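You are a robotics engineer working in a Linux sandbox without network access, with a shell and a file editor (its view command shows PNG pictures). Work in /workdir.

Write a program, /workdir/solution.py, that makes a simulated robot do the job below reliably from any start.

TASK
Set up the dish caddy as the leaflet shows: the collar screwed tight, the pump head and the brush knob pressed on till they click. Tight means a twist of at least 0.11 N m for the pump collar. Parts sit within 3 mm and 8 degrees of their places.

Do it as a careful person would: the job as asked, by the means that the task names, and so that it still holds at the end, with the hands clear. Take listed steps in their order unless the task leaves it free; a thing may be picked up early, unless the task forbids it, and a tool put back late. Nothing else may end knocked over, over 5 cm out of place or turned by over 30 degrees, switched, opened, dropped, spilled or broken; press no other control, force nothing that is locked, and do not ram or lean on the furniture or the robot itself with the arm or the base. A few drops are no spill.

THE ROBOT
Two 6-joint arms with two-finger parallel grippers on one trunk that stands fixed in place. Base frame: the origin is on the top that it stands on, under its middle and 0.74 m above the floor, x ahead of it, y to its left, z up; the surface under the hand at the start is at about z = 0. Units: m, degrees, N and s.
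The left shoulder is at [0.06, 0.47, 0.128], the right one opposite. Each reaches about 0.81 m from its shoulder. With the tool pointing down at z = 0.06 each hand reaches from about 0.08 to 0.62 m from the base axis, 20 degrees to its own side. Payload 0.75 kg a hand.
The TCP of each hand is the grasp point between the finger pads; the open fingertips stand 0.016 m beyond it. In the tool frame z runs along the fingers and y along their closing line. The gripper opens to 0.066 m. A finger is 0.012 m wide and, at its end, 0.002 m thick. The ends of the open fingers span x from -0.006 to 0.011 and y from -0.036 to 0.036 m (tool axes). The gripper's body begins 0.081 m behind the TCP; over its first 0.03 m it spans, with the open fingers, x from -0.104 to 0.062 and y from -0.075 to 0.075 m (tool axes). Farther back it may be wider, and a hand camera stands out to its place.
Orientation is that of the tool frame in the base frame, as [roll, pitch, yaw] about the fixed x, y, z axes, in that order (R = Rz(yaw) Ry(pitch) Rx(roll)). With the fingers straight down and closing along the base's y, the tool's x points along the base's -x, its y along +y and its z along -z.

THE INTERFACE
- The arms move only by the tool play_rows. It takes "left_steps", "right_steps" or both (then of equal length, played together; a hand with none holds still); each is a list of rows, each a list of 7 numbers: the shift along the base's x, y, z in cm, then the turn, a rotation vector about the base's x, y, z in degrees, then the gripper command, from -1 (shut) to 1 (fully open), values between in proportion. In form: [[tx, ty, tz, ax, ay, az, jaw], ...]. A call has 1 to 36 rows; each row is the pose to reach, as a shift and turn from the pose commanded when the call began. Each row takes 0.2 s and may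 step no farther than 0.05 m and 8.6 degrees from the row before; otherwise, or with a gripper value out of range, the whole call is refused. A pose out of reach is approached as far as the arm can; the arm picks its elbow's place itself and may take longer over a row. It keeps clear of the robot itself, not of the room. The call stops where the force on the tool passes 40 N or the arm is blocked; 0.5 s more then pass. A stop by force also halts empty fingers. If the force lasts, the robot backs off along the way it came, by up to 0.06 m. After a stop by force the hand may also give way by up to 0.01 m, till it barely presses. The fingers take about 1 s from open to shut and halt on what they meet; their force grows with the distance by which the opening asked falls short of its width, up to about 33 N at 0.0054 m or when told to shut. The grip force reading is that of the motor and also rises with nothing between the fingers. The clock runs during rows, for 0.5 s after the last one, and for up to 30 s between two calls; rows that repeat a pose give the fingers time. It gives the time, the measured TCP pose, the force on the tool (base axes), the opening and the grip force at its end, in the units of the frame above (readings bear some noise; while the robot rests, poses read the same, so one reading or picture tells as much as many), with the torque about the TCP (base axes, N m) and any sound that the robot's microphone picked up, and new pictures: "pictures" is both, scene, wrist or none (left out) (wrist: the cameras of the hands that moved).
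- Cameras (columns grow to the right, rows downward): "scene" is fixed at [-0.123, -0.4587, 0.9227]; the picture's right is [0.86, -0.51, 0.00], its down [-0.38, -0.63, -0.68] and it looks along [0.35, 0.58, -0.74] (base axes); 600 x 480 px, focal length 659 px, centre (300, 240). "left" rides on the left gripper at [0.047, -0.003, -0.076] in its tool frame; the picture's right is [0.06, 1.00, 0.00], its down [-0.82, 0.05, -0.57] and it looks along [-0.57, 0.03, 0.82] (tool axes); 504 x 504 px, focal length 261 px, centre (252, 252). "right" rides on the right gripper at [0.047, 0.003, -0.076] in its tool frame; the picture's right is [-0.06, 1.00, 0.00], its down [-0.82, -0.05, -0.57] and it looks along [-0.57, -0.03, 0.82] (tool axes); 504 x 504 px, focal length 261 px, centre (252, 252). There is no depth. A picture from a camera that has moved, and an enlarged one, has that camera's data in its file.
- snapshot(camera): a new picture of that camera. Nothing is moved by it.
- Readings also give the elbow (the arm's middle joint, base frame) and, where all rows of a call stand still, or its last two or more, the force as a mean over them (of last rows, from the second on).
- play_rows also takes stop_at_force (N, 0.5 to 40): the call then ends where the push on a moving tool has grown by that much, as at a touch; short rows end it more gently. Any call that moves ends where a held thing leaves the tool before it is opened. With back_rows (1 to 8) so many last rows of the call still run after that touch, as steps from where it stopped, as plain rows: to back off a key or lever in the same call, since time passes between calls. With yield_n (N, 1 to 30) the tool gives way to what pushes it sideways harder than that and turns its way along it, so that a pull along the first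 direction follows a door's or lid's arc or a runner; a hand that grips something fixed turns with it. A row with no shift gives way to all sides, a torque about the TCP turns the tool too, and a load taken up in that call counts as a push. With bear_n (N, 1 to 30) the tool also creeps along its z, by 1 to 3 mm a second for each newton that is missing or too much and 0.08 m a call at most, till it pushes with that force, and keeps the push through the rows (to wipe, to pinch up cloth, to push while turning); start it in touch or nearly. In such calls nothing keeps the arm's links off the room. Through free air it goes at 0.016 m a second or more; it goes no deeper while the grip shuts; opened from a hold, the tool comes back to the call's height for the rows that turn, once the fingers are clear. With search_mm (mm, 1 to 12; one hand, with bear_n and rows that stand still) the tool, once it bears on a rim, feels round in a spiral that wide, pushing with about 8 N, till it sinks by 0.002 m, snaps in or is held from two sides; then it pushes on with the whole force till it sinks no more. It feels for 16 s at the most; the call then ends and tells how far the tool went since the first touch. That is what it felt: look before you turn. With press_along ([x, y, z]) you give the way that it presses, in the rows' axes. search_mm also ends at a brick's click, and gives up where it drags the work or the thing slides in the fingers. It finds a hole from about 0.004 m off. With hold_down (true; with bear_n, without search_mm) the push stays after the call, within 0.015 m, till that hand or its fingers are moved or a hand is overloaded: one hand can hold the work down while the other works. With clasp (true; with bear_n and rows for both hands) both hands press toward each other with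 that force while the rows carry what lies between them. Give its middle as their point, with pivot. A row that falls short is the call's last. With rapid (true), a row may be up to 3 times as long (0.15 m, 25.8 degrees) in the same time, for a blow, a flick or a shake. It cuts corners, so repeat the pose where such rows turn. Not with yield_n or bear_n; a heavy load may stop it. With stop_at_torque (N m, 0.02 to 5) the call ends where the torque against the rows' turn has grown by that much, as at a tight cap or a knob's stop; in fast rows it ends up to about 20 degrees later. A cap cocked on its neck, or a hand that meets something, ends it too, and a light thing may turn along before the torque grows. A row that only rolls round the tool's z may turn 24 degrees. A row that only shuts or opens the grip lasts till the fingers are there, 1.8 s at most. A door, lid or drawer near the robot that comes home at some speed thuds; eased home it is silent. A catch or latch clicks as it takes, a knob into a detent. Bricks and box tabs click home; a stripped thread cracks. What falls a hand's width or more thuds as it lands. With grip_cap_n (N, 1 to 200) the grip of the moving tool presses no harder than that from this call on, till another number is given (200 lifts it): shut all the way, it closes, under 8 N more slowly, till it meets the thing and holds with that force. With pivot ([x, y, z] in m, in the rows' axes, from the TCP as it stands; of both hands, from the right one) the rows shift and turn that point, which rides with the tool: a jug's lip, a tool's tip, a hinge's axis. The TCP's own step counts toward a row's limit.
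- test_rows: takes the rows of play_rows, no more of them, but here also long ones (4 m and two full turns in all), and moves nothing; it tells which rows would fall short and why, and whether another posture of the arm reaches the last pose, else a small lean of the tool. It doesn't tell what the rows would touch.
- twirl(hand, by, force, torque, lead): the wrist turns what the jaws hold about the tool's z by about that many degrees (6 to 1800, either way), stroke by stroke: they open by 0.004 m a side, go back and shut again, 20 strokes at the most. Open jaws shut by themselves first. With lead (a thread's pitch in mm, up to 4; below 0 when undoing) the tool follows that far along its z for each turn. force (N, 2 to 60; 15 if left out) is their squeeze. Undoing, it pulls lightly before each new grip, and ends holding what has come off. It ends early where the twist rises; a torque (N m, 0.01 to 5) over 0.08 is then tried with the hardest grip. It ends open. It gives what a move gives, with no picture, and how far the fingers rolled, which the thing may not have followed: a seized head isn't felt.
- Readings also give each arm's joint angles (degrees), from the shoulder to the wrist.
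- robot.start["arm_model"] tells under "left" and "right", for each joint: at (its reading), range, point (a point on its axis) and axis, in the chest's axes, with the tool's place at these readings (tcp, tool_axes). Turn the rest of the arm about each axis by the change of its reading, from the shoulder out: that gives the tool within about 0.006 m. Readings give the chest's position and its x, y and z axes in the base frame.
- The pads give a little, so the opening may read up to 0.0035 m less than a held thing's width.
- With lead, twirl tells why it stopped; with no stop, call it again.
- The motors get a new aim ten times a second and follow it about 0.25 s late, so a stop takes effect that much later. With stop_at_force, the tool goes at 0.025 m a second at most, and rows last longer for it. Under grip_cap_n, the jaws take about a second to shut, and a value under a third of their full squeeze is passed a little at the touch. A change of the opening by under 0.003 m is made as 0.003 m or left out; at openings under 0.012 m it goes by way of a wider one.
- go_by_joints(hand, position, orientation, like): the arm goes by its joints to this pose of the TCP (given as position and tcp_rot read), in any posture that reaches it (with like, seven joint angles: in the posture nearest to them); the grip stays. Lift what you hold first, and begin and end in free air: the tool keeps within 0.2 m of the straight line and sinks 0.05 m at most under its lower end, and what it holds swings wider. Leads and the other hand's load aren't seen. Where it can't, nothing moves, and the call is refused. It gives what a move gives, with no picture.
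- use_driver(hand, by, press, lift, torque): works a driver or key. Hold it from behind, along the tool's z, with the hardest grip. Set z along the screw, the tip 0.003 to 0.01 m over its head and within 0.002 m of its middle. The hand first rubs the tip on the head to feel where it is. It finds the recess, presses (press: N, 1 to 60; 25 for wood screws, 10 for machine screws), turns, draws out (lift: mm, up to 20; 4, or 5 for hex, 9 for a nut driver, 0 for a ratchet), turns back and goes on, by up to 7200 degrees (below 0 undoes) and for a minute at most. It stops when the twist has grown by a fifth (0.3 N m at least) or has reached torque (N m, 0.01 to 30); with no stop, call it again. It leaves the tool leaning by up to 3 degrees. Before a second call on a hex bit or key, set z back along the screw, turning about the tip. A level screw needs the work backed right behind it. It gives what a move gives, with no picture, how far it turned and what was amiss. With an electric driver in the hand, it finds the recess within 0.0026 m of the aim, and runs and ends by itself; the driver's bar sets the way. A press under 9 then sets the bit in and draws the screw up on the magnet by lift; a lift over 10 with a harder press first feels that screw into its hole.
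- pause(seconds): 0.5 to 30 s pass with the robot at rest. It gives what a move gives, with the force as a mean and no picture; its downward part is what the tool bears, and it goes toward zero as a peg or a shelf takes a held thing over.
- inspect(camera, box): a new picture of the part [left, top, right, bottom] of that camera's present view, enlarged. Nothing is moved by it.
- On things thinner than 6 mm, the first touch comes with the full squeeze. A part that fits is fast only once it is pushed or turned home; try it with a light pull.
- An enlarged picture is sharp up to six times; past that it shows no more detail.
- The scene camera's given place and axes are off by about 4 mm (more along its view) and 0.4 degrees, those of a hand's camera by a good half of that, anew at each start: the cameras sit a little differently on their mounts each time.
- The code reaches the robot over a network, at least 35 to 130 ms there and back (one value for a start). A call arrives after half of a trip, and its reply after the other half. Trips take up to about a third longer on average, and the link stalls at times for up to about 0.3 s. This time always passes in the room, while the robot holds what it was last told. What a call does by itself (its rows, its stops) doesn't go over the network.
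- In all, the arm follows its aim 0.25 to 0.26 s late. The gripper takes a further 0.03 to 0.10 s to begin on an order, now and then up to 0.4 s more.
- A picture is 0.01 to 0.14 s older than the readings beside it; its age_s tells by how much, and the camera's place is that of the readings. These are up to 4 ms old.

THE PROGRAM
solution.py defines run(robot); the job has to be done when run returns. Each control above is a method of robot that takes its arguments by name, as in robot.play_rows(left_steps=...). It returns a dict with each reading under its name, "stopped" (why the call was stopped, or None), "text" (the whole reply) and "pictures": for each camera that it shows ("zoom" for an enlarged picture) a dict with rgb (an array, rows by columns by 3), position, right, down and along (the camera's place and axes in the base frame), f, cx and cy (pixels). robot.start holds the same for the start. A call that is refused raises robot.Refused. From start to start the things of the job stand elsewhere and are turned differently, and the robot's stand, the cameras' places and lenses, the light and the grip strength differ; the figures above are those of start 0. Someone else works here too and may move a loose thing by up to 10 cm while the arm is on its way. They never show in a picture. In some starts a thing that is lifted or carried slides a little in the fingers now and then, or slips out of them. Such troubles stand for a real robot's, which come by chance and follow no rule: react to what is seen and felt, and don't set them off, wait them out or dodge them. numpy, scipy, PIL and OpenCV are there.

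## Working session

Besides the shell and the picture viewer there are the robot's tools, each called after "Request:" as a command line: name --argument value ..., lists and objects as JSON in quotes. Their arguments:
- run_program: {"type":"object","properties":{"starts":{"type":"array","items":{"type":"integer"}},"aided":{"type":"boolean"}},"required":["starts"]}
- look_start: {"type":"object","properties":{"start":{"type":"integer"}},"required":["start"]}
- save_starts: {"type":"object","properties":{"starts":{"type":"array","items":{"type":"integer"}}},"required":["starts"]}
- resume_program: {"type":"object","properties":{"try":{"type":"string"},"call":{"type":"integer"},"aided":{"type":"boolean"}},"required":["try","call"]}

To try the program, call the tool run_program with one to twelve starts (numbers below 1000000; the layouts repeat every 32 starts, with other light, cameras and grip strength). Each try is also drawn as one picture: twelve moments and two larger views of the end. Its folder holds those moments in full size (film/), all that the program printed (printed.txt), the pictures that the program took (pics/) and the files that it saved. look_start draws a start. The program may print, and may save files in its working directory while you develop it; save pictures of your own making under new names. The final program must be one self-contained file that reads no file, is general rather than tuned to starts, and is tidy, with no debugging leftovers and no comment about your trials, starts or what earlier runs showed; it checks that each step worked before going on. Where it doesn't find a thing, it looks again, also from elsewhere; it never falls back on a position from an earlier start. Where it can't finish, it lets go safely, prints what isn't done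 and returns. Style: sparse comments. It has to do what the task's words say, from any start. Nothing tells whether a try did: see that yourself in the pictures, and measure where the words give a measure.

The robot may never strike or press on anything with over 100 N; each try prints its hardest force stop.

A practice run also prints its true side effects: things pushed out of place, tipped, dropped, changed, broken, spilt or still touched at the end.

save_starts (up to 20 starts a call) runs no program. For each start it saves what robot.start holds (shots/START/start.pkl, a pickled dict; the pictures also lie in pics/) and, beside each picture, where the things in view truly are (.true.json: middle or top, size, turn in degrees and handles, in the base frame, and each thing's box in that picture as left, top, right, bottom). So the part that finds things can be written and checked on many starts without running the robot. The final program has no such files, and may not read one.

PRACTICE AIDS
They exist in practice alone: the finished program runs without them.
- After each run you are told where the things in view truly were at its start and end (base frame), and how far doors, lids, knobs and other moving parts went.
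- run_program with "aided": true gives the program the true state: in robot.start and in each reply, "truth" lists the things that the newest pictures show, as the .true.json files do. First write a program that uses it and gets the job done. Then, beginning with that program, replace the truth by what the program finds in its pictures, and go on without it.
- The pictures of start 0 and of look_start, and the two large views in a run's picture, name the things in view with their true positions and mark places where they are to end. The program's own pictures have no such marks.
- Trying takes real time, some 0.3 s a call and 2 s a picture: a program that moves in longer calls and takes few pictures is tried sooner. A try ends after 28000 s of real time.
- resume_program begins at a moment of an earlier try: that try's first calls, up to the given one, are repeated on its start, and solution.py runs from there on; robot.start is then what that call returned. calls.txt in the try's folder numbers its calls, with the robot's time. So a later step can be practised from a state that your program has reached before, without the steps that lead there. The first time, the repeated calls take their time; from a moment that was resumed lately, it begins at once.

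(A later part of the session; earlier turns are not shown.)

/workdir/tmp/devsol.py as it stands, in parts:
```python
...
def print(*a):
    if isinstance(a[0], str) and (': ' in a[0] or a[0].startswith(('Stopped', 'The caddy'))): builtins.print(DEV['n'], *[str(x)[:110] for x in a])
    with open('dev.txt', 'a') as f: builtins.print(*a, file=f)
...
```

View /workdir/runs/056_start383/film.png

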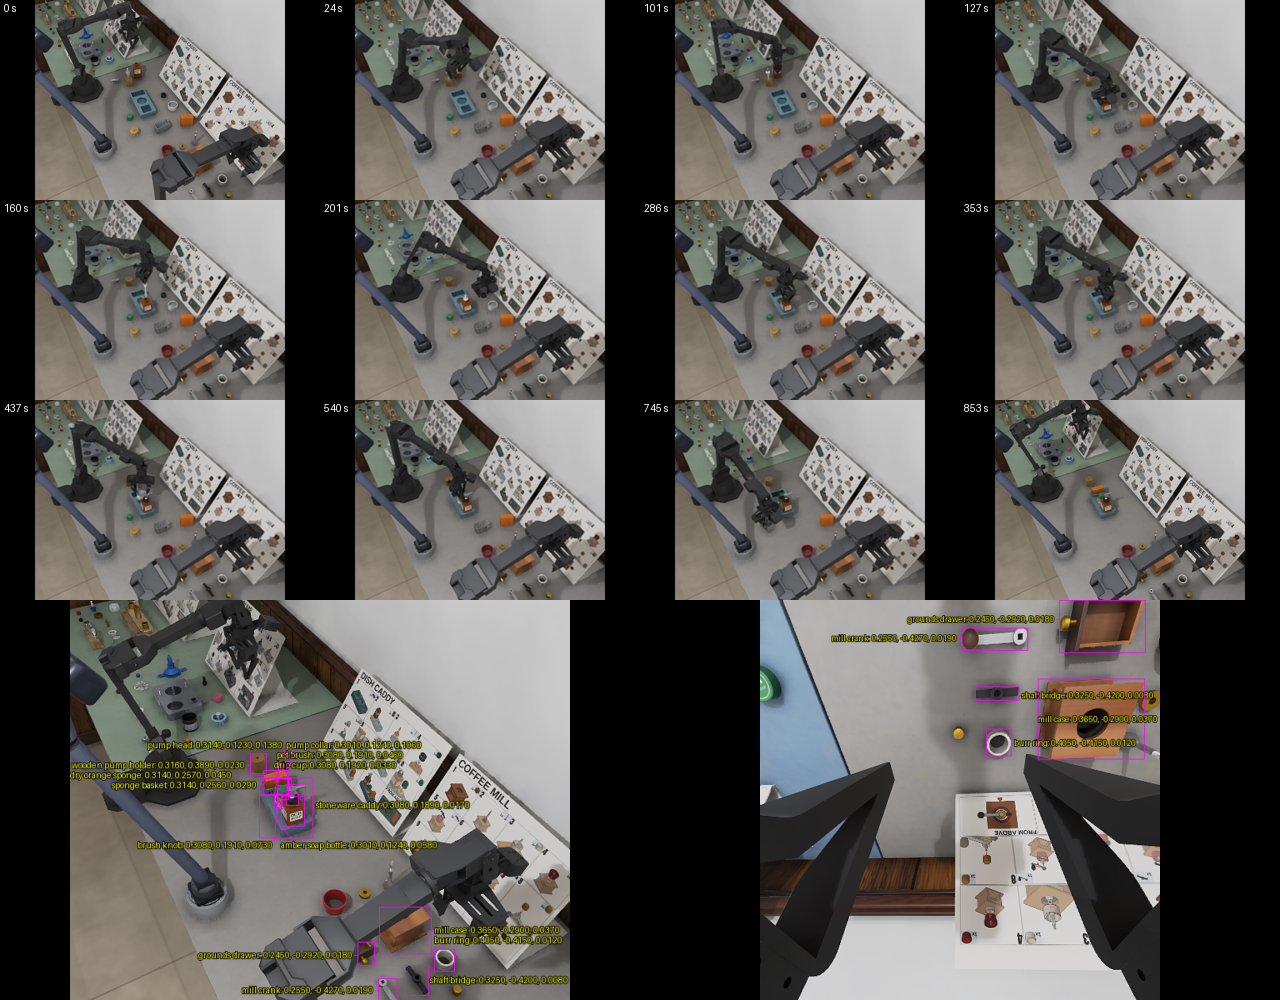

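```bash
cd /workdir && cat > tmp/ends56.py <<'EOF'
import numpy as np
E={374:((378,149,-95),(383,212,-4),(378,145),(378,145),(372,81,-95),(372,82,85),(371,214,-94)),
375:((362,218,-88),(360,281,-88),(363,213),(362,214),(365,150,-88),(364,150,92),(348,281,-88)),
376:((324,163,33),(271,128,-147),(328,165),(328,164),(381,200,-147),(381,201,-147),(278,117,34)),
377:((357,128,-58),(324,181,122),(360,124),(359,124),(394,71,122),(394,71,122),(314,174,-57)),
378:((370,161,74),(353,98,-106),(372,165),(371,165),(389,226,-106),(390,227,74),(365,95,74)),
379:((343,195,72),(324,133,-108),(345,198),(344,199),(364,260,-108),(364,259,-108),(336,129,72)),
380:((285,169,167),(348,153,167),(281,169),(282,169),(218,185,-14),(219,184,167),(351,165,166)),
381:((306,143,-91),(308,206,179),(306,139),(305,139),(304,75,-91),(305,75,-92),(295,207,-91)),
382:((267,129,-100),(279,192,80),(267,125),(267,125),(255,63,80),(256,62,-100),(267,194,-100)),
383:((308,189,84),(301,124,84),(308,192),(308,191),(314,256,-96),(314,257,-96),(314,123,84)),
426:((391,177,-107),(410,237,-107),(389,172),(389,173),(371,111,-107),(370,111,72),(398,241,-106))}
w=lambda a,p:(a+p/2)%p-p/2
for s,(c,*ps) in E.items():
    a=np.radians(c[2]);R=np.array([[np.cos(a),np.sin(a)],[-np.sin(a),np.cos(a)]])
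    at=[(-64,0),(4,0),(4,0),(68,0),(68,0),(-64,-12.3)]
    off=[np.hypot(*(R@(np.array(p[:2])-c[:2])-t)) for p,t in zip(ps,at)]
    print(s,np.round(off,1),[w(ps[i][2]-c[2],p) for i,p in((0,90),(3,180),(4,180),(5,360))])
EOF
python3 tmp/ends56.py; cmp solution.py tmp/final_v12.py && echo same
```

```text
374 [1.  0.3 0.3 0.3 0.7 0.4] [1.0, 0.0, 0.0, 1.0]
375 [1.  1.3 0.1 0.6 0.4 0.7] [0.0, 0.0, 0.0, 0.0]
376 [0.7 0.7 1.3 0.  1.  1.3] [0.0, 0.0, 0.0, 1.0]
377 [1.6 1.1 0.6 1.2 1.2 2.2] [0.0, 0.0, 0.0, 1.0]
378 [1.6 0.9 0.2 0.4 1.4 1.4] [0.0, 0.0, 0.0, 0.0]
379 [1.4 1.1 0.3 0.3 0.7 1.7] [0.0, 0.0, 0.0, 0.0]
380 [1.7 0.9 1.3 1.  0.4 1.8] [0.0, -1.0, 0.0, -1.0]
381 [1.3 0.1 0.9 0.8 0.2 0.3] [0.0, 0.0, -1.0, 0.0]
382 [0.9 0.7 0.7 1.  0.8 1. ] [0.0, 0.0, 0.0, 0.0]
383 [1.4 1.1 2.  1.3 1.2 1.2] [0.0, 0.0, 0.0, 0.0]
426 [1.2 1.4 0.8 1.  1.5 0.8] [0.0, 0.0, -1.0, 1.0]
same
```

Request:
run_program --starts '[416,417,418,419,420,421,422,423,424,425,427]'

```text
start 416: the program ran to its end; ended at 796 s after 443 calls; force stops 0; side effects: none; picture: runs/057_start416/film.png
truly, at the start (base frame, m): stoneware caddy middle [0.341, 0.173, 0.017], turned -99.0 degrees; amber soap bottle middle [0.367, 0.381, 0.052], turned -152.0 degrees; soap pump middle [0.241, 0.318, 0.068], turned -87.0 degrees; drip cup middle [0.45, 0.041, 0.013], turned -90.0 degrees; pot brush middle [0.19, 0.078, 0.023], turned 93.0 degrees; sponge basket middle [0.204, -0.063, 0.023], turned -106.0 degrees; dry orange sponge middle [0.359, 0.012, 0.036], turned -25.0 degrees; pump collar middle [0.449, 0.34, 0.008], turned -163.0 degrees; pump head middle [0.229, 0.159, 0.009], turned -87.0 degrees; brush knob middle [0.462, -0.088, 0.014], turned 104.0 degrees; burr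 ring middle [0.405, -0.415, 0.012], turned -90.0 degrees; shaft bridge middle [0.325, -0.42, 0.008], turned -90.0 degrees; mill case middle [0.365, -0.29, 0.037], turned -90.0 degrees; coffee mill leaflet middle [0.614, -0.29, 0.133], turned -90.0 degrees; wooden pump holder middle [0.241, 0.318, 0.023], turned -87.0 degrees; burr shaft middle [0.415, -0.18, 0.052], turned -90.0 degrees
truly, at the end (base frame, m): stoneware caddy middle [0.342, 0.172, 0.017], turned -99.0 degrees; amber soap bottle middle [0.352, 0.235, 0.058], turned 171.0 degrees; soap pump middle [0.353, 0.235, 0.079], turned -88.0 degrees; drip cup middle [0.341, 0.169, 0.033], turned 34.0 degrees; pot brush middle [0.34, 0.169, 0.046], turned 113.0 degrees; sponge basket middle [0.33, 0.105, 0.029], turned -99.0 degrees; dry orange sponge middle [0.331, 0.105, 0.045], turned 81.0 degrees; pump collar middle [0.352, 0.235, 0.106], turned 104.0 degrees; pump head middle [0.34, 0.237, 0.138], turned -99.0 degrees; brush knob middle [0.34, 0.169, 0.073], turned -160.0 degrees; mill crank middle [0.255, -0.427, 0.019], turned -90.0 degrees; shaft bridge middle [0.325, -0.42, 0.008], turned -90.0 degrees; burr ring middle [0.405, -0.415, 0.012], turned -90.0 degrees; mill case middle [0.365, -0.29, 0.037], turned -90.0 degrees; wooden pump holder middle [0.242, 0.318, 0.023], turned -87.0 degrees; grounds drawer middle [0.245, -0.292, 0.018], turned 0.0 degrees
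The caddy is set up.

start 417: the program ran to its end; ended at 699 s after 377 calls; force stops 0; side effects: none; picture: runs/057_start417/film.png
truly, at the start (base frame, m): stoneware caddy middle [0.327, 0.169, 0.017], turned -90.0 degrees; amber soap bottle middle [0.33, 0.488, 0.052], turned 4.0 degrees; soap pump middle [0.394, 0.396, 0.068], turned -64.0 degrees; drip cup middle [0.262, 0.372, 0.013], turned -5.0 degrees; pot brush middle [0.45, 0.125, 0.023], turned 58.0 degrees; sponge basket middle [0.431, -0.003, 0.023], turned -85.0 degrees; dry orange sponge middle [0.323, 0.019, 0.036], turned 58.0 degrees; pump collar middle [0.464, 0.366, 0.008], turned -3.0 degrees; pump head middle [0.233, 0.247, 0.009], turned 89.0 degrees; brush knob middle [0.176, -0.011, 0.014], turned 74.0 degrees; burr ring middle [0.405, -0.365, 0.012], turned -90.0 degrees; shaft bridge middle [0.325, -0.37, 0.008], turned -90.0 degrees; mill case middle [0.365, -0.24, 0.037], turned -90.0 degrees; wooden pump holder middle [0.394, 0.396, 0.023], turned -64.0 degrees; coffee mill leaflet middle [0.614, -0.24, 0.133], turned -90.0 degrees; grounds drawer middle [0.245, -0.242, 0.018], turned 0.0 degrees
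truly, at the end (base frame, m): stoneware caddy middle [0.328, 0.169, 0.017], turned -91.0 degrees; amber soap bottle middle [0.329, 0.232, 0.058], turned -1.0 degrees; soap pump middle [0.329, 0.233, 0.079], turned -102.0 degrees; drip cup middle [0.328, 0.164, 0.033], turned -43.0 degrees; pot brush middle [0.328, 0.164, 0.046], turned 138.0 degrees; sponge basket middle [0.327, 0.102, 0.029], turned 89.0 degrees; dry orange sponge middle [0.326, 0.101, 0.045], turned 90.0 degrees; pump collar middle [0.329, 0.232, 0.106], turned 98.0 degrees; pump head middle [0.316, 0.233, 0.138], turned -91.0 degrees; brush knob middle [0.328, 0.164, 0.073], turned -32.0 degrees; wooden pump holder middle [0.395, 0.395, 0.023], turned -64.0 degrees; mill crank middle [0.255, -0.377, 0.019], turned -90.0 degrees; shaft bridge middle [0.325, -0.37, 0.008], turned -90.0 degrees; burr ring middle [0.405, -0.365, 0.012], turned -90.0 degrees; mill case middle [0.365, -0.24, 0.037], turned -90.0 degrees; grounds drawer middle [0.245, -0.242, 0.018], turned 0.0 degrees
The caddy is set up.

start 418: the program ran to its end; ended at 693 s after 386 calls; force stops 0; side effects: none; picture: runs/057_start418/film.png
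truly, at the start (base frame, m): stoneware caddy middle [0.377, 0.212, 0.017], turned -77.0 degrees; amber soap bottle middle [0.256, 0.088, 0.052], turned -86.0 degrees; soap pump middle [0.345, 0.384, 0.068], turned -107.0 degrees; drip cup middle [0.125, 0.257, 0.013], turned -50.0 degrees; pot brush middle [0.321, -0.021, 0.023], turned 126.0 degrees; sponge basket middle [0.177, 0.139, 0.023], turned -29.0 degrees; dry orange sponge middle [0.413, 0.041, 0.036], turned 137.0 degrees; pump collar middle [0.373, 0.499, 0.008], turned -93.0 degrees; pump head middle [0.275, 0.179, 0.009], turned 168.0 degrees; brush knob middle [0.34, 0.067, 0.014], turned 47.0 degrees; burr ring middle [0.405, -0.365, 0.012], turned -90.0 degrees; shaft bridge middle [0.325, -0.37, 0.008], turned -90.0 degrees; mill case middle [0.365, -0.24, 0.037], turned -90.0 degrees; wooden pump holder middle [0.345, 0.384, 0.023], turned -107.0 degrees; coffee mill leaflet middle [0.614, -0.24, 0.133], turned -90.0 degrees; dish caddy leaflet middle [0.566, 0.299, 0.133], turned -90.0 degrees
truly, at the end (base frame, m): stoneware caddy middle [0.378, 0.212, 0.017], turned -77.0 degrees; amber soap bottle middle [0.364, 0.274, 0.058], turned -77.0 degrees; soap pump middle [0.364, 0.274, 0.079], turned -127.0 degrees; drip cup middle [0.379, 0.208, 0.033], turned -26.0 degrees; pot brush middle [0.38, 0.209, 0.046], turned 31.0 degrees; sponge basket middle [0.393, 0.146, 0.029], turned -77.0 degrees; dry orange sponge middle [0.394, 0.145, 0.045], turned -76.0 degrees; pump collar middle [0.364, 0.274, 0.106], turned -93.0 degrees; pump head middle [0.352, 0.271, 0.138], turned -77.0 degrees; brush knob middle [0.38, 0.209, 0.073], turned 151.0 degrees; wooden pump holder middle [0.345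, 0.384, 0.023], turned -108.0 degrees; mill crank middle [0.255, -0.377, 0.019], turned -90.0 degrees; shaft bridge middle [0.325, -0.37, 0.008], turned -90.0 degrees; burr ring middle [0.405, -0.365, 0.012], turned -90.0 degrees; mill case middle [0.365, -0.24, 0.037], turned -90.0 degrees; dish caddy leaflet middle [0.566, 0.299, 0.133], turned -90.0 degrees
The caddy is set up.

start 419: the program ran to its end; ended at 689 s after 378 calls; force stops 0; side effects: none; picture: runs/057_start419/film.png
truly, at the start (base frame, m): stoneware caddy middle [0.348, 0.218, 0.017], turned -97.0 degrees; amber soap bottle middle [0.195, 0.221, 0.052], turned -17.0 degrees; soap pump middle [0.369, 0.404, 0.068], turned -120.0 degrees; drip cup middle [0.087, 0.237, 0.013], turned 85.0 degrees; pot brush middle [0.165, -0.023, 0.023], turned 165.0 degrees; sponge basket middle [0.237, 0.058, 0.023], turned -110.0 degrees; dry orange sponge middle [0.457, 0.313, 0.036], turned 148.0 degrees; pump collar middle [0.406, 0.52, 0.008], turned 73.0 degrees; pump head middle [0.46, 0.425, 0.009], turned 7.0 degrees; brush knob middle [0.322, 0.056, 0.014], turned 91.0 degrees; burr ring middle [0.405, -0.365, 0.012], turned -90.0 degrees; shaft bridge middle [0.325, -0.37, 0.008], turned -90.0 degrees; mill case middle [0.365, -0.24, 0.037], turned -90.0 degrees; wooden pump holder middle [0.369, 0.404, 0.023], turned -120.0 degrees; coffee mill leaflet middle [0.614, -0.24, 0.133], turned -90.0 degrees; burr shaft middle [0.415, -0.13, 0.052], turned -90.0 degrees
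truly, at the end (base frame, m): stoneware caddy middle [0.349, 0.217, 0.017], turned -97.0 degrees; amber soap bottle middle [0.356, 0.281, 0.058], turned 83.0 degrees; soap pump middle [0.356, 0.281, 0.079], turned -141.0 degrees; drip cup middle [0.349, 0.213, 0.033], turned 102.0 degrees; pot brush middle [0.348, 0.213, 0.046], turned 42.0 degrees; sponge basket middle [0.339, 0.15, 0.029], turned -97.0 degrees; dry orange sponge middle [0.339, 0.15, 0.045], turned 83.0 degrees; pump collar middle [0.356, 0.281, 0.106], turned 79.0 degrees; pump head middle [0.344, 0.283, 0.138], turned -97.0 degrees; brush knob middle [0.348, 0.213, 0.073], turned 75.0 degrees; wooden pump holder middle [0.368, 0.404, 0.023], turned -120.0 degrees; mill crank middle [0.255, -0.377, 0.019], turned -90.0 degrees; shaft bridge middle [0.325, -0.37, 0.008], turned -90.0 degrees; burr ring middle [0.405, -0.365, 0.012], turned -90.0 degrees; mill case middle [0.365, -0.24, 0.037], turned -90.0 degrees; grounds drawer middle [0.245, -0.242, 0.018], turned 0.0 degrees
The caddy is set up.

start 420: the program ran to its end; ended at 742 s after 406 calls; force stops 0; side effects: none; picture: runs/057_start420/film.png
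truly, at the start (base frame, m): stoneware caddy middle [0.195, 0.225, 0.017], turned 2.0 degrees; amber soap bottle middle [0.344, 0.139, 0.052], turned 91.0 degrees; soap pump middle [0.213, 0.392, 0.068], turned -102.0 degrees; drip cup middle [0.447, 0.358, 0.013], turned -101.0 degrees; pot brush middle [0.135, 0.051, 0.023], turned 52.0 degrees; sponge basket middle [0.443, 0.063, 0.023], turned 99.0 degrees; dry orange sponge middle [0.308, -0.042, 0.036], turned -74.0 degrees; pump collar middle [0.231, 0.087, 0.008], turned -78.0 degrees; pump head middle [0.338, 0.242, 0.009], turned 59.0 degrees; brush knob middle [0.219, 0.031, 0.014], turned -17.0 degrees; burr ring middle [0.405, -0.365, 0.012], turned -90.0 degrees; shaft bridge middle [0.325, -0.37, 0.008], turned -90.0 degrees; mill crank middle [0.255, -0.377, 0.019], turned -90.0 degrees; wooden pump holder middle [0.213, 0.391, 0.023], turned -102.0 degrees; mill case middle [0.365, -0.24, 0.037], turned -90.0 degrees; coffee mill leaflet middle [0.614, -0.24, 0.133], turned -90.0 degrees
truly, at the end (base frame, m): stoneware caddy middle [0.195, 0.225, 0.017], turned 2.0 degrees; amber soap bottle middle [0.131, 0.222, 0.058], turned 92.0 degrees; soap pump middle [0.131, 0.221, 0.079], turned -144.0 degrees; drip cup middle [0.2, 0.224, 0.033], turned -41.0 degrees; pot brush middle [0.199, 0.225, 0.046], turned 67.0 degrees; sponge basket middle [0.263, 0.227, 0.029], turned -178.0 degrees; dry orange sponge middle [0.264, 0.227, 0.045], turned -178.0 degrees; pump collar middle [0.131, 0.222, 0.106], turned -100.0 degrees; pump head middle [0.132, 0.209, 0.138], turned 3.0 degrees; brush knob middle [0.199, 0.225, 0.073], turned -154.0 degrees; mill crank middle [0.255, -0.377, 0.019],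 turned -90.0 degrees; wooden pump holder middle [0.213, 0.391, 0.023], turned -102.0 degrees; shaft bridge middle [0.325, -0.37, 0.008], turned -90.0 degrees; burr ring middle [0.405, -0.365, 0.012], turned -90.0 degrees; mill case middle [0.365, -0.24, 0.037], turned -90.0 degrees; coarse strainer middle [0.3, 0.72, 0.019], turned -90.0 degrees
The caddy is set up.

start 421: the program ran to its end; ended at 710 s after 376 calls; force stops 0; side effects: none; picture: runs/057_start421/film.png
truly, at the start (base frame, m): stoneware caddy middle [0.275, 0.252, 0.017], turned -89.0 degrees; amber soap bottle middle [0.195, 0.083, 0.052], turned -136.0 degrees; soap pump middle [0.331, 0.405, 0.068], turned -124.0 degrees; drip cup middle [0.153, 0.28, 0.013], turned -129.0 degrees; pot brush middle [0.288, -0.066, 0.023], turned 90.0 degrees; sponge basket middle [0.406, 0.125, 0.023], turned -164.0 degrees; dry orange sponge middle [0.305, 0.094, 0.036], turned 68.0 degrees; pump collar middle [0.415, 0.254, 0.008], turned 44.0 degrees; pump head middle [0.188, -0.001, 0.009], turned -118.0 degrees; brush knob middle [0.096, 0.174, 0.014], turned 21.0 degrees; burr shaft middle [0.365, -0.13, 0.052], turned -90.0 degrees; bean hopper middle [0.215, -0.115, 0.017], turned -90.0 degrees; knurled grind nut middle [0.3, -0.12, 0.005], turned -90.0 degrees; wooden pump holder middle [0.331, 0.405, 0.023], turned -124.0 degrees; mill case middle [0.315, -0.24, 0.037], turned -90.0 degrees; grounds drawer middle [0.195, -0.242, 0.018], turned 0.0 degrees
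truly, at the end (base frame, m): stoneware caddy middle [0.275, 0.252, 0.017], turned -90.0 degrees; amber soap bottle middle [0.276, 0.315, 0.058], turned -180.0 degrees; soap pump middle [0.276, 0.315, 0.079], turned -139.0 degrees; drip cup middle [0.276, 0.248, 0.033], turned -95.0 degrees; pot brush middle [0.276, 0.247, 0.046], turned -32.0 degrees; sponge basket middle [0.276, 0.184, 0.029], turned -90.0 degrees; dry orange sponge middle [0.275, 0.183, 0.045], turned 90.0 degrees; pump collar middle [0.276, 0.315, 0.106], turned 141.0 degrees; pump head middle [0.263, 0.315, 0.138], turned -88.0 degrees; brush knob middle [0.276, 0.247, 0.073], turned 57.0 degrees; wooden pump holder middle [0.331, 0.405, 0.023], turned -124.0 degrees; burr ring middle [0.355, -0.365, 0.012], turned -90.0 degrees; shaft bridge middle [0.275, -0.37, 0.008], turned -90.0 degrees; mill crank middle [0.205, -0.377, 0.019], turned -90.0 degrees; mill case middle [0.315, -0.24, 0.037], turned -90.0 degrees; coarse strainer middle [0.25, 0.72, 0.019], turned -90.0 degrees
The caddy is set up.

start 422: the program ran to its end; ended at 689 s after 365 calls; force stops 0; side effects: none; picture: runs/057_start422/film.png
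truly, at the start (base frame, m): stoneware caddy middle [0.344, 0.183, 0.017], turned 13.0 degrees; amber soap bottle middle [0.395, 0.359, 0.052], turned 58.0 degrees; soap pump middle [0.264, 0.359, 0.068], turned -97.0 degrees; drip cup middle [0.084, 0.235, 0.013], turned 69.0 degrees; pot brush middle [0.19, 0.185, 0.023], turned 117.0 degrees; sponge basket middle [0.317, 0.021, 0.023], turned -74.0 degrees; dry orange sponge middle [0.291, -0.092, 0.036], turned -179.0 degrees; pump collar middle [0.156, 0.058, 0.008], turned 179.0 degrees; pump head middle [0.412, 0.053, 0.009], turned 93.0 degrees; brush knob middle [0.09, 0.002, 0.014], turned 108.0 degrees; burr shaft middle [0.365, -0.18, 0.052], turned -90.0 degrees; bean hopper middle [0.215, -0.165, 0.017], turned -90.0 degrees; knurled grind nut middle [0.3, -0.17, 0.005], turned -90.0 degrees; wooden pump holder middle [0.264, 0.359, 0.023], turned -97.0 degrees; mill case middle [0.315, -0.29, 0.037], turned -90.0 degrees; dish caddy leaflet middle [0.564, 0.16, 0.133], turned -90.0 degrees
truly, at the end (base frame, m): stoneware caddy middle [0.344, 0.182, 0.017], turned 13.0 degrees; amber soap bottle middle [0.282, 0.168, 0.058], turned 13.0 degrees; drip cup middle [0.349, 0.183, 0.033], turned 145.0 degrees; pot brush middle [0.348, 0.184, 0.046], turned -84.0 degrees; sponge basket middle [0.41, 0.197, 0.029], turned -167.0 degrees; dry orange sponge middle [0.411, 0.196, 0.045], turned -167.0 degrees; pump collar middle [0.282, 0.168, 0.106], turned -176.0 degrees; pump head middle [0.285, 0.156, 0.138], turned 12.0 degrees; brush knob middle [0.348, 0.184, 0.073], turned 142.0 degrees; burr ring middle [0.355, -0.415, 0.012], turned -90.0 degrees; wooden pump holder middle [0.262, 0.36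, 0.023], turned -97.0 degrees; shaft bridge middle [0.275, -0.42, 0.008], turned -90.0 degrees; mill case middle [0.315, -0.29, 0.037], turned -90.0 degrees; coarse strainer middle [0.25, 0.67, 0.019], turned -90.0 degrees; coffee mill leaflet middle [0.564, -0.29, 0.133], turned -90.0 degrees; grounds drawer middle [0.195, -0.292, 0.018], turned 0.0 degrees
The caddy is set up.

start 423: the program ran to its end; ended at 796 s after 439 calls; force stops 0; side effects: none; picture: runs/057_start423/film.png
truly, at the start (base frame, m): stoneware caddy middle [0.384, 0.202, 0.017], turned 160.0 degrees; amber soap bottle middle [0.445, 0.36, 0.052], turned -91.0 degrees; soap pump middle [0.296, 0.37, 0.068], turned -100.0 degrees; drip cup middle [0.181, 0.243, 0.013], turned -102.0 degrees; pot brush middle [0.342, 0.05, 0.023], turned -149.0 degrees; sponge basket middle [0.371, -0.057, 0.023], turned -99.0 degrees; dry orange sponge middle [0.114, 0.144, 0.036], turned 101.0 degrees; pump collar middle [0.211, 0.363, 0.008], turned 90.0 degrees; pump head middle [0.137, 0.34, 0.009], turned -87.0 degrees; brush knob middle [0.413, 0.07, 0.014], turned 149.0 degrees; burr ring middle [0.405, -0.365, 0.012], turned -90.0 degrees; shaft bridge middle [0.325, -0.37, 0.008], turned -90.0 degrees; mill case middle [0.365, -0.24, 0.037], turned -90.0 degrees; wooden pump holder middle [0.296, 0.37, 0.023], turned -100.0 degrees; coffee mill leaflet middle [0.614, -0.24, 0.133], turned -90.0 degrees; coarse strainer middle [0.3, 0.72, 0.019], turned -90.0 degrees
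truly, at the end (base frame, m): stoneware caddy middle [0.384, 0.201, 0.017], turned 160.0 degrees; amber soap bottle middle [0.445, 0.179, 0.058], turned -110.0 degrees; soap pump middle [0.445, 0.179, 0.079], turned -112.0 degrees; drip cup middle [0.381, 0.202, 0.033], turned 171.0 degrees; pot brush middle [0.381, 0.202, 0.046], turned -99.0 degrees; sponge basket middle [0.32, 0.225, 0.029], turned -20.0 degrees; dry orange sponge middle [0.321, 0.224, 0.045], turned 160.0 degrees; pump collar middle [0.445, 0.179, 0.106], turned 73.0 degrees; pump head middle [0.449, 0.191, 0.138], turned 160.0 degrees; brush knob middle [0.381, 0.202, 0.073], turned -158.0 degrees; wooden pump holder middle [0.297, 0.37, 0.023], turned -99.0 degrees; mill crank middle [0.255, -0.377, 0.019], turned -90.0 degrees; shaft bridge middle [0.325, -0.37, 0.008], turned -90.0 degrees; burr ring middle [0.405, -0.365, 0.012], turned -90.0 degrees; mill case middle [0.365, -0.24, 0.037], turned -90.0 degrees; grounds drawer middle [0.245, -0.242, 0.018], turned 0.0 degrees
The caddy is set up.

start 424: the program ran to its end; ended at 757 s after 404 calls; force stops 0; side effects: none; picture: runs/057_start424/film.png
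truly, at the start (base frame, m): stoneware caddy middle [0.305, 0.207, 0.017], turned -124.0 degrees; amber soap bottle middle [0.385, 0.461, 0.052], turned -125.0 degrees; soap pump middle [0.269, 0.353, 0.068], turned -88.0 degrees; drip cup middle [0.364, -0.093, 0.013], turned 29.0 degrees; pot brush middle [0.097, 0.346, 0.023], turned -120.0 degrees; sponge basket middle [0.282, 0.037, 0.023], turned -123.0 degrees; dry orange sponge middle [0.39, 0.0, 0.036], turned -162.0 degrees; pump collar middle [0.107, 0.137, 0.008], turned 145.0 degrees; pump head middle [0.109, 0.245, 0.009], turned 67.0 degrees; brush knob middle [0.266, -0.063, 0.014], turned 104.0 degrees; burr ring middle [0.355, -0.415, 0.012], turned -90.0 degrees; mill case middle [0.315, -0.29, 0.037], turned -90.0 degrees; coffee mill leaflet middle [0.564, -0.29, 0.133], turned -90.0 degrees; wooden pump holder middle [0.269, 0.353, 0.023], turned -88.0 degrees; burr shaft middle [0.365, -0.18, 0.052], turned -90.0 degrees; knurled grind nut middle [0.3, -0.17, 0.005], turned -90.0 degrees
truly, at the end (base frame, m): stoneware caddy middle [0.306, 0.206, 0.017], turned -124.0 degrees; amber soap bottle middle [0.342, 0.259, 0.058], turned -125.0 degrees; soap pump middle [0.343, 0.259, 0.079], turned -98.0 degrees; drip cup middle [0.304, 0.202, 0.033], turned -154.0 degrees; pot brush middle [0.305, 0.203, 0.046], turned -108.0 degrees; sponge basket middle [0.268, 0.15, 0.029], turned -125.0 degrees; dry orange sponge middle [0.269, 0.149, 0.045], turned -124.0 degrees; pump collar middle [0.342, 0.259, 0.106], turned -171.0 degrees; pump head middle [0.333, 0.266, 0.138], turned -124.0 degrees; brush knob middle [0.305, 0.203, 0.073], turned -149.0 degrees; burr ring middle [0.355,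 -0.415, 0.012], turned -90.0 degrees; shaft bridge middle [0.275, -0.42, 0.008], turned -90.0 degrees; wooden pump holder middle [0.269, 0.353, 0.023], turned -88.0 degrees; mill case middle [0.315, -0.29, 0.037], turned -90.0 degrees; coarse strainer middle [0.25, 0.67, 0.019], turned -90.0 degrees; coffee mill leaflet middle [0.564, -0.29, 0.133], turned -90.0 degrees
The caddy is set up.

start 425: the program ran to its end; ended at 762 s after 428 calls; force stops 0; side effects: none; picture: runs/057_start425/film.png
truly, at the start (base frame, m): stoneware caddy middle [0.293, 0.155, 0.017], turned -90.0 degrees; amber soap bottle middle [0.375, 0.352, 0.052], turned 108.0 degrees; soap pump middle [0.179, 0.348, 0.068], turned -75.0 degrees; drip cup middle [0.083, 0.149, 0.013], turned 176.0 degrees; pot brush middle [0.388, 0.159, 0.023], turned -132.0 degrees; sponge basket middle [0.178, -0.078, 0.023], turned -97.0 degrees; dry orange sponge middle [0.148, 0.05, 0.036], turned 78.0 degrees; pump collar middle [0.181, 0.137, 0.008], turned -170.0 degrees; pump head middle [0.297, 0.294, 0.009], turned 59.0 degrees; brush knob middle [0.215, -0.017, 0.014], turned -92.0 degrees; burr ring middle [0.355, -0.415, 0.012], turned -90.0 degrees; shaft bridge middle [0.275, -0.42, 0.008], turned -90.0 degrees; mill case middle [0.315, -0.29, 0.037], turned -90.0 degrees; mill crank middle [0.205, -0.427, 0.019], turned -90.0 degrees; coffee mill leaflet middle [0.564, -0.29, 0.133], turned -90.0 degrees; wooden pump holder middle [0.18, 0.348, 0.023], turned -75.0 degrees
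truly, at the end (base frame, m): stoneware caddy middle [0.293, 0.155, 0.017], turned -90.0 degrees; amber soap bottle middle [0.294, 0.218, 0.058], turned 90.0 degrees; soap pump middle [0.294, 0.218, 0.079], turned -110.0 degrees; drip cup middle [0.293, 0.15, 0.033], turned -160.0 degrees; pot brush middle [0.293, 0.15, 0.046], turned -106.0 degrees; sponge basket middle [0.294, 0.087, 0.029], turned -90.0 degrees; dry orange sponge middle [0.294, 0.086, 0.045], turned 90.0 degrees; pump collar middle [0.294, 0.218, 0.106], turned -148.0 degrees; pump head middle [0.281, 0.218, 0.138], turned -90.0 degrees; brush knob middle [0.293, 0.15, 0.073], turned -171.0 degrees; burr ring middle [0.355, -0.415, 0.012], turned -90.0 degrees; shaft bridge middle [0.275, -0.42, 0.008], turned -90.0 degrees; mill crank middle [0.205, -0.427, 0.019], turned -90.0 degrees; mill case middle [0.315, -0.29, 0.037], turned -90.0 degrees; wooden pump holder middle [0.18, 0.35, 0.023], turned -75.0 degrees; coarse strainer middle [0.25, 0.67, 0.019], turned -90.0 degrees
The caddy is set up.

start 427: the program ran to its end; ended at 706 s after 389 calls; force stops 0; side effects: none; picture: runs/057_start427/film.png
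truly, at the start (base frame, m): stoneware caddy middle [0.346, 0.226, 0.017], turned -94.0 degrees; amber soap bottle middle [0.442, 0.427, 0.052], turned -27.0 degrees; soap pump middle [0.326, 0.398, 0.068], turned -104.0 degrees; drip cup middle [0.243, 0.312, 0.013], turned 96.0 degrees; pot brush middle [0.256, 0.071, 0.023], turned 39.0 degrees; sponge basket middle [0.398, 0.005, 0.023], turned 51.0 degrees; dry orange sponge middle [0.448, 0.174, 0.036], turned 167.0 degrees; pump collar middle [0.321, 0.53, 0.008], turned -59.0 degrees; pump head middle [0.17, 0.057, 0.009], turned -148.0 degrees; brush knob middle [0.203, -0.021, 0.014], turned 17.0 degrees; burr ring middle [0.405, -0.365, 0.012], turned -90.0 degrees; shaft bridge middle [0.325, -0.37, 0.008], turned -90.0 degrees; mill crank middle [0.255, -0.377, 0.019], turned -90.0 degrees; wooden pump holder middle [0.326, 0.398, 0.023], turned -104.0 degrees; mill case middle [0.365, -0.24, 0.037], turned -90.0 degrees; coffee mill leaflet middle [0.614, -0.24, 0.133], turned -90.0 degrees
truly, at the end (base frame, m): stoneware caddy middle [0.347, 0.225, 0.017], turned -94.0 degrees; amber soap bottle middle [0.352, 0.288, 0.058], turned 86.0 degrees; soap pump middle [0.352, 0.289, 0.079], turned -113.0 degrees; drip cup middle [0.347, 0.221, 0.033], turned -178.0 degrees; pot brush middle [0.345, 0.221, 0.046], turned -78.0 degrees; sponge basket middle [0.342, 0.158, 0.029], turned 86.0 degrees; dry orange sponge middle [0.342, 0.157, 0.045], turned 86.0 degrees; pump collar middle [0.352, 0.288, 0.106], turned -30.0 degrees; pump head middle [0.339, 0.29, 0.138], turned -94.0 degrees; brush knob middle [0.345, 0.221, 0.073], turned -101.0 degrees; wooden pump holder middle [0.327, 0.398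, 0.023], turned -104.0 degrees; mill crank middle [0.255, -0.377, 0.019], turned -90.0 degrees; shaft bridge middle [0.325, -0.37, 0.008], turned -90.0 degrees; burr ring middle [0.405, -0.365, 0.012], turned -90.0 degrees; mill case middle [0.365, -0.24, 0.037], turned -90.0 degrees; grounds drawer middle [0.245, -0.242, 0.018], turned 0.0 degrees
The caddy is set up.
```

```bash
cd /workdir && cat > tmp/ends57.py <<'EOF'
import numpy as np
E={416:((342,172,-99),(352,235,171),(341,169),(340,169),(330,105,-99),(331,105,81),(340,237,-99)),
417:((328,169,-91),(329,232,-1),(328,164),(328,164),(327,102,89),(326,101,90),(316,233,-91)),
418:((378,212,-77),(364,274,-77),(379,208),(380,209),(393,146,-77),(394,145,-76),(352,271,-77)),
419:((349,217,-97),(356,281,83),(349,213),(348,213),(339,150,-97),(339,150,83),(344,283,-97)),
420:((195,225,2),(131,222,92),(200,224),(199,225),(263,227,-178),(264,227,-178),(132,209,3)),
421:((275,252,-90),(276,315,-180),(276,248),(276,247),(276,184,-90),(275,183,90),(263,315,-88)),
422:((344,182,13),(282,168,13),(349,183),(348,184),(410,197,-167),(411,196,-167),(285,156,12)),
423:((384,201,160),(445,179,-110),(381,202),(381,202),(320,225,-20),(321,224,160),(449,191,160)),
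424:((306,206,-124),(342,259,-125),(304,202),(305,203),(268,150,-125),(269,149,-124),(333,266,-124)),
425:((293,155,-90),(294,218,90),(293,150),(293,150),(294,87,-90),(294,86,90),(281,218,-90)),
427:((347,225,-94),(352,288,86),(347,221),(345,221),(342,158,86),(342,157,86),(339,290,-94))}
w=lambda a,p:(a+p/2)%p-p/2
for s,(c,*ps) in E.items():
    a=np.radians(c[2]);R=np.array([[np.cos(a),np.sin(a)],[-np.sin(a),np.cos(a)]])
    at=[(-64,0),(4,0),(4,0),(68,0),(68,0),(-64,-12.3)]
    off=[np.hypot(*(R@(np.array(p[:2])-c[:2])-t)) for p,t in zip(ps,at)]
    print(s,np.round(off,1),[w(ps[i][2]-c[2],p) for i,p in((0,90),(3,180),(4,180),(5,360))])
EOF
python3 tmp/ends57.py; ls runs/057_start422/pics | tail -5; python3 - <<'EOF'
import glob,cv2,numpy as np
f=sorted(glob.glob('/workdir/runs/057_start422/pics/*_left.png'))
pick=[f[i] for i in (len(f)*30//100,len(f)*36//100,len(f)*42//100,-3,-2,-1)]
ims=[cv2.resize(cv2.imread(p),(420,420)) for p in pick]
cv2.imwrite('/workdir/tmp/m.png',np.vstack([np.hstack(ims[:3]),np.hstack(ims[3:])]));print(pick)
EOF
```

```text
416 [0.2 1.  1.7 1.4 0.4 0.2] [0.0, 0.0, 0.0, 0.0]
417 [1.  1.  1.  1.  0.8 0.8] [0.0, 0.0, 1.0, 0.0]
418 [0.5 0.1 1.4 0.4 1.  0.7] [0.0, 0.0, 1.0, 0.0]
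419 [0.9 0.5 0.5 1.8 1.8 1.1] [0.0, 0.0, 0.0, 0.0]
420 [0.8 1.5 0.1 0.4 1.1 1.6] [0.0, 0.0, 0.0, 1.0]
421 [1.4 1.  1.4 1.  1.  1. ] [0.0, 0.0, 0.0, 2.0]
422 [0.5 1.1 1.1 0.4 1.5 0.7] [0.0, 0.0, 0.0, -1.0]
423 [0.9 0.8 0.8 0.7 0.9 0.7] [0.0, 0.0, 0.0, 0.0]
424 [0.2 0.7 1.3 0.4 1.2 1.4] [-1.0, -1.0, 0.0, 0.0]
425 [1.4 1.  1.  1.  1.4 1. ] [0.0, 0.0, 0.0, 0.0]
427 [1.  0.3 1.7 0.9 0.3 0.4] [0.0, 0.0, 0.0, 0.0]
400_left.png
402_left.json
402_left.png
404_left.json
404_left.png
['/workdir/runs/057_start422/pics/103_left.png', '/workdir/runs/057_start422/pics/124_left.png', '/workdir/runs/057_start422/pics/144_left.png', '/workdir/runs/057_start422/pics/400_left.png', '/workdir/runs/057_start422/pics/402_left.png', '/workdir/runs/057_start422/pics/404_left.png']
```

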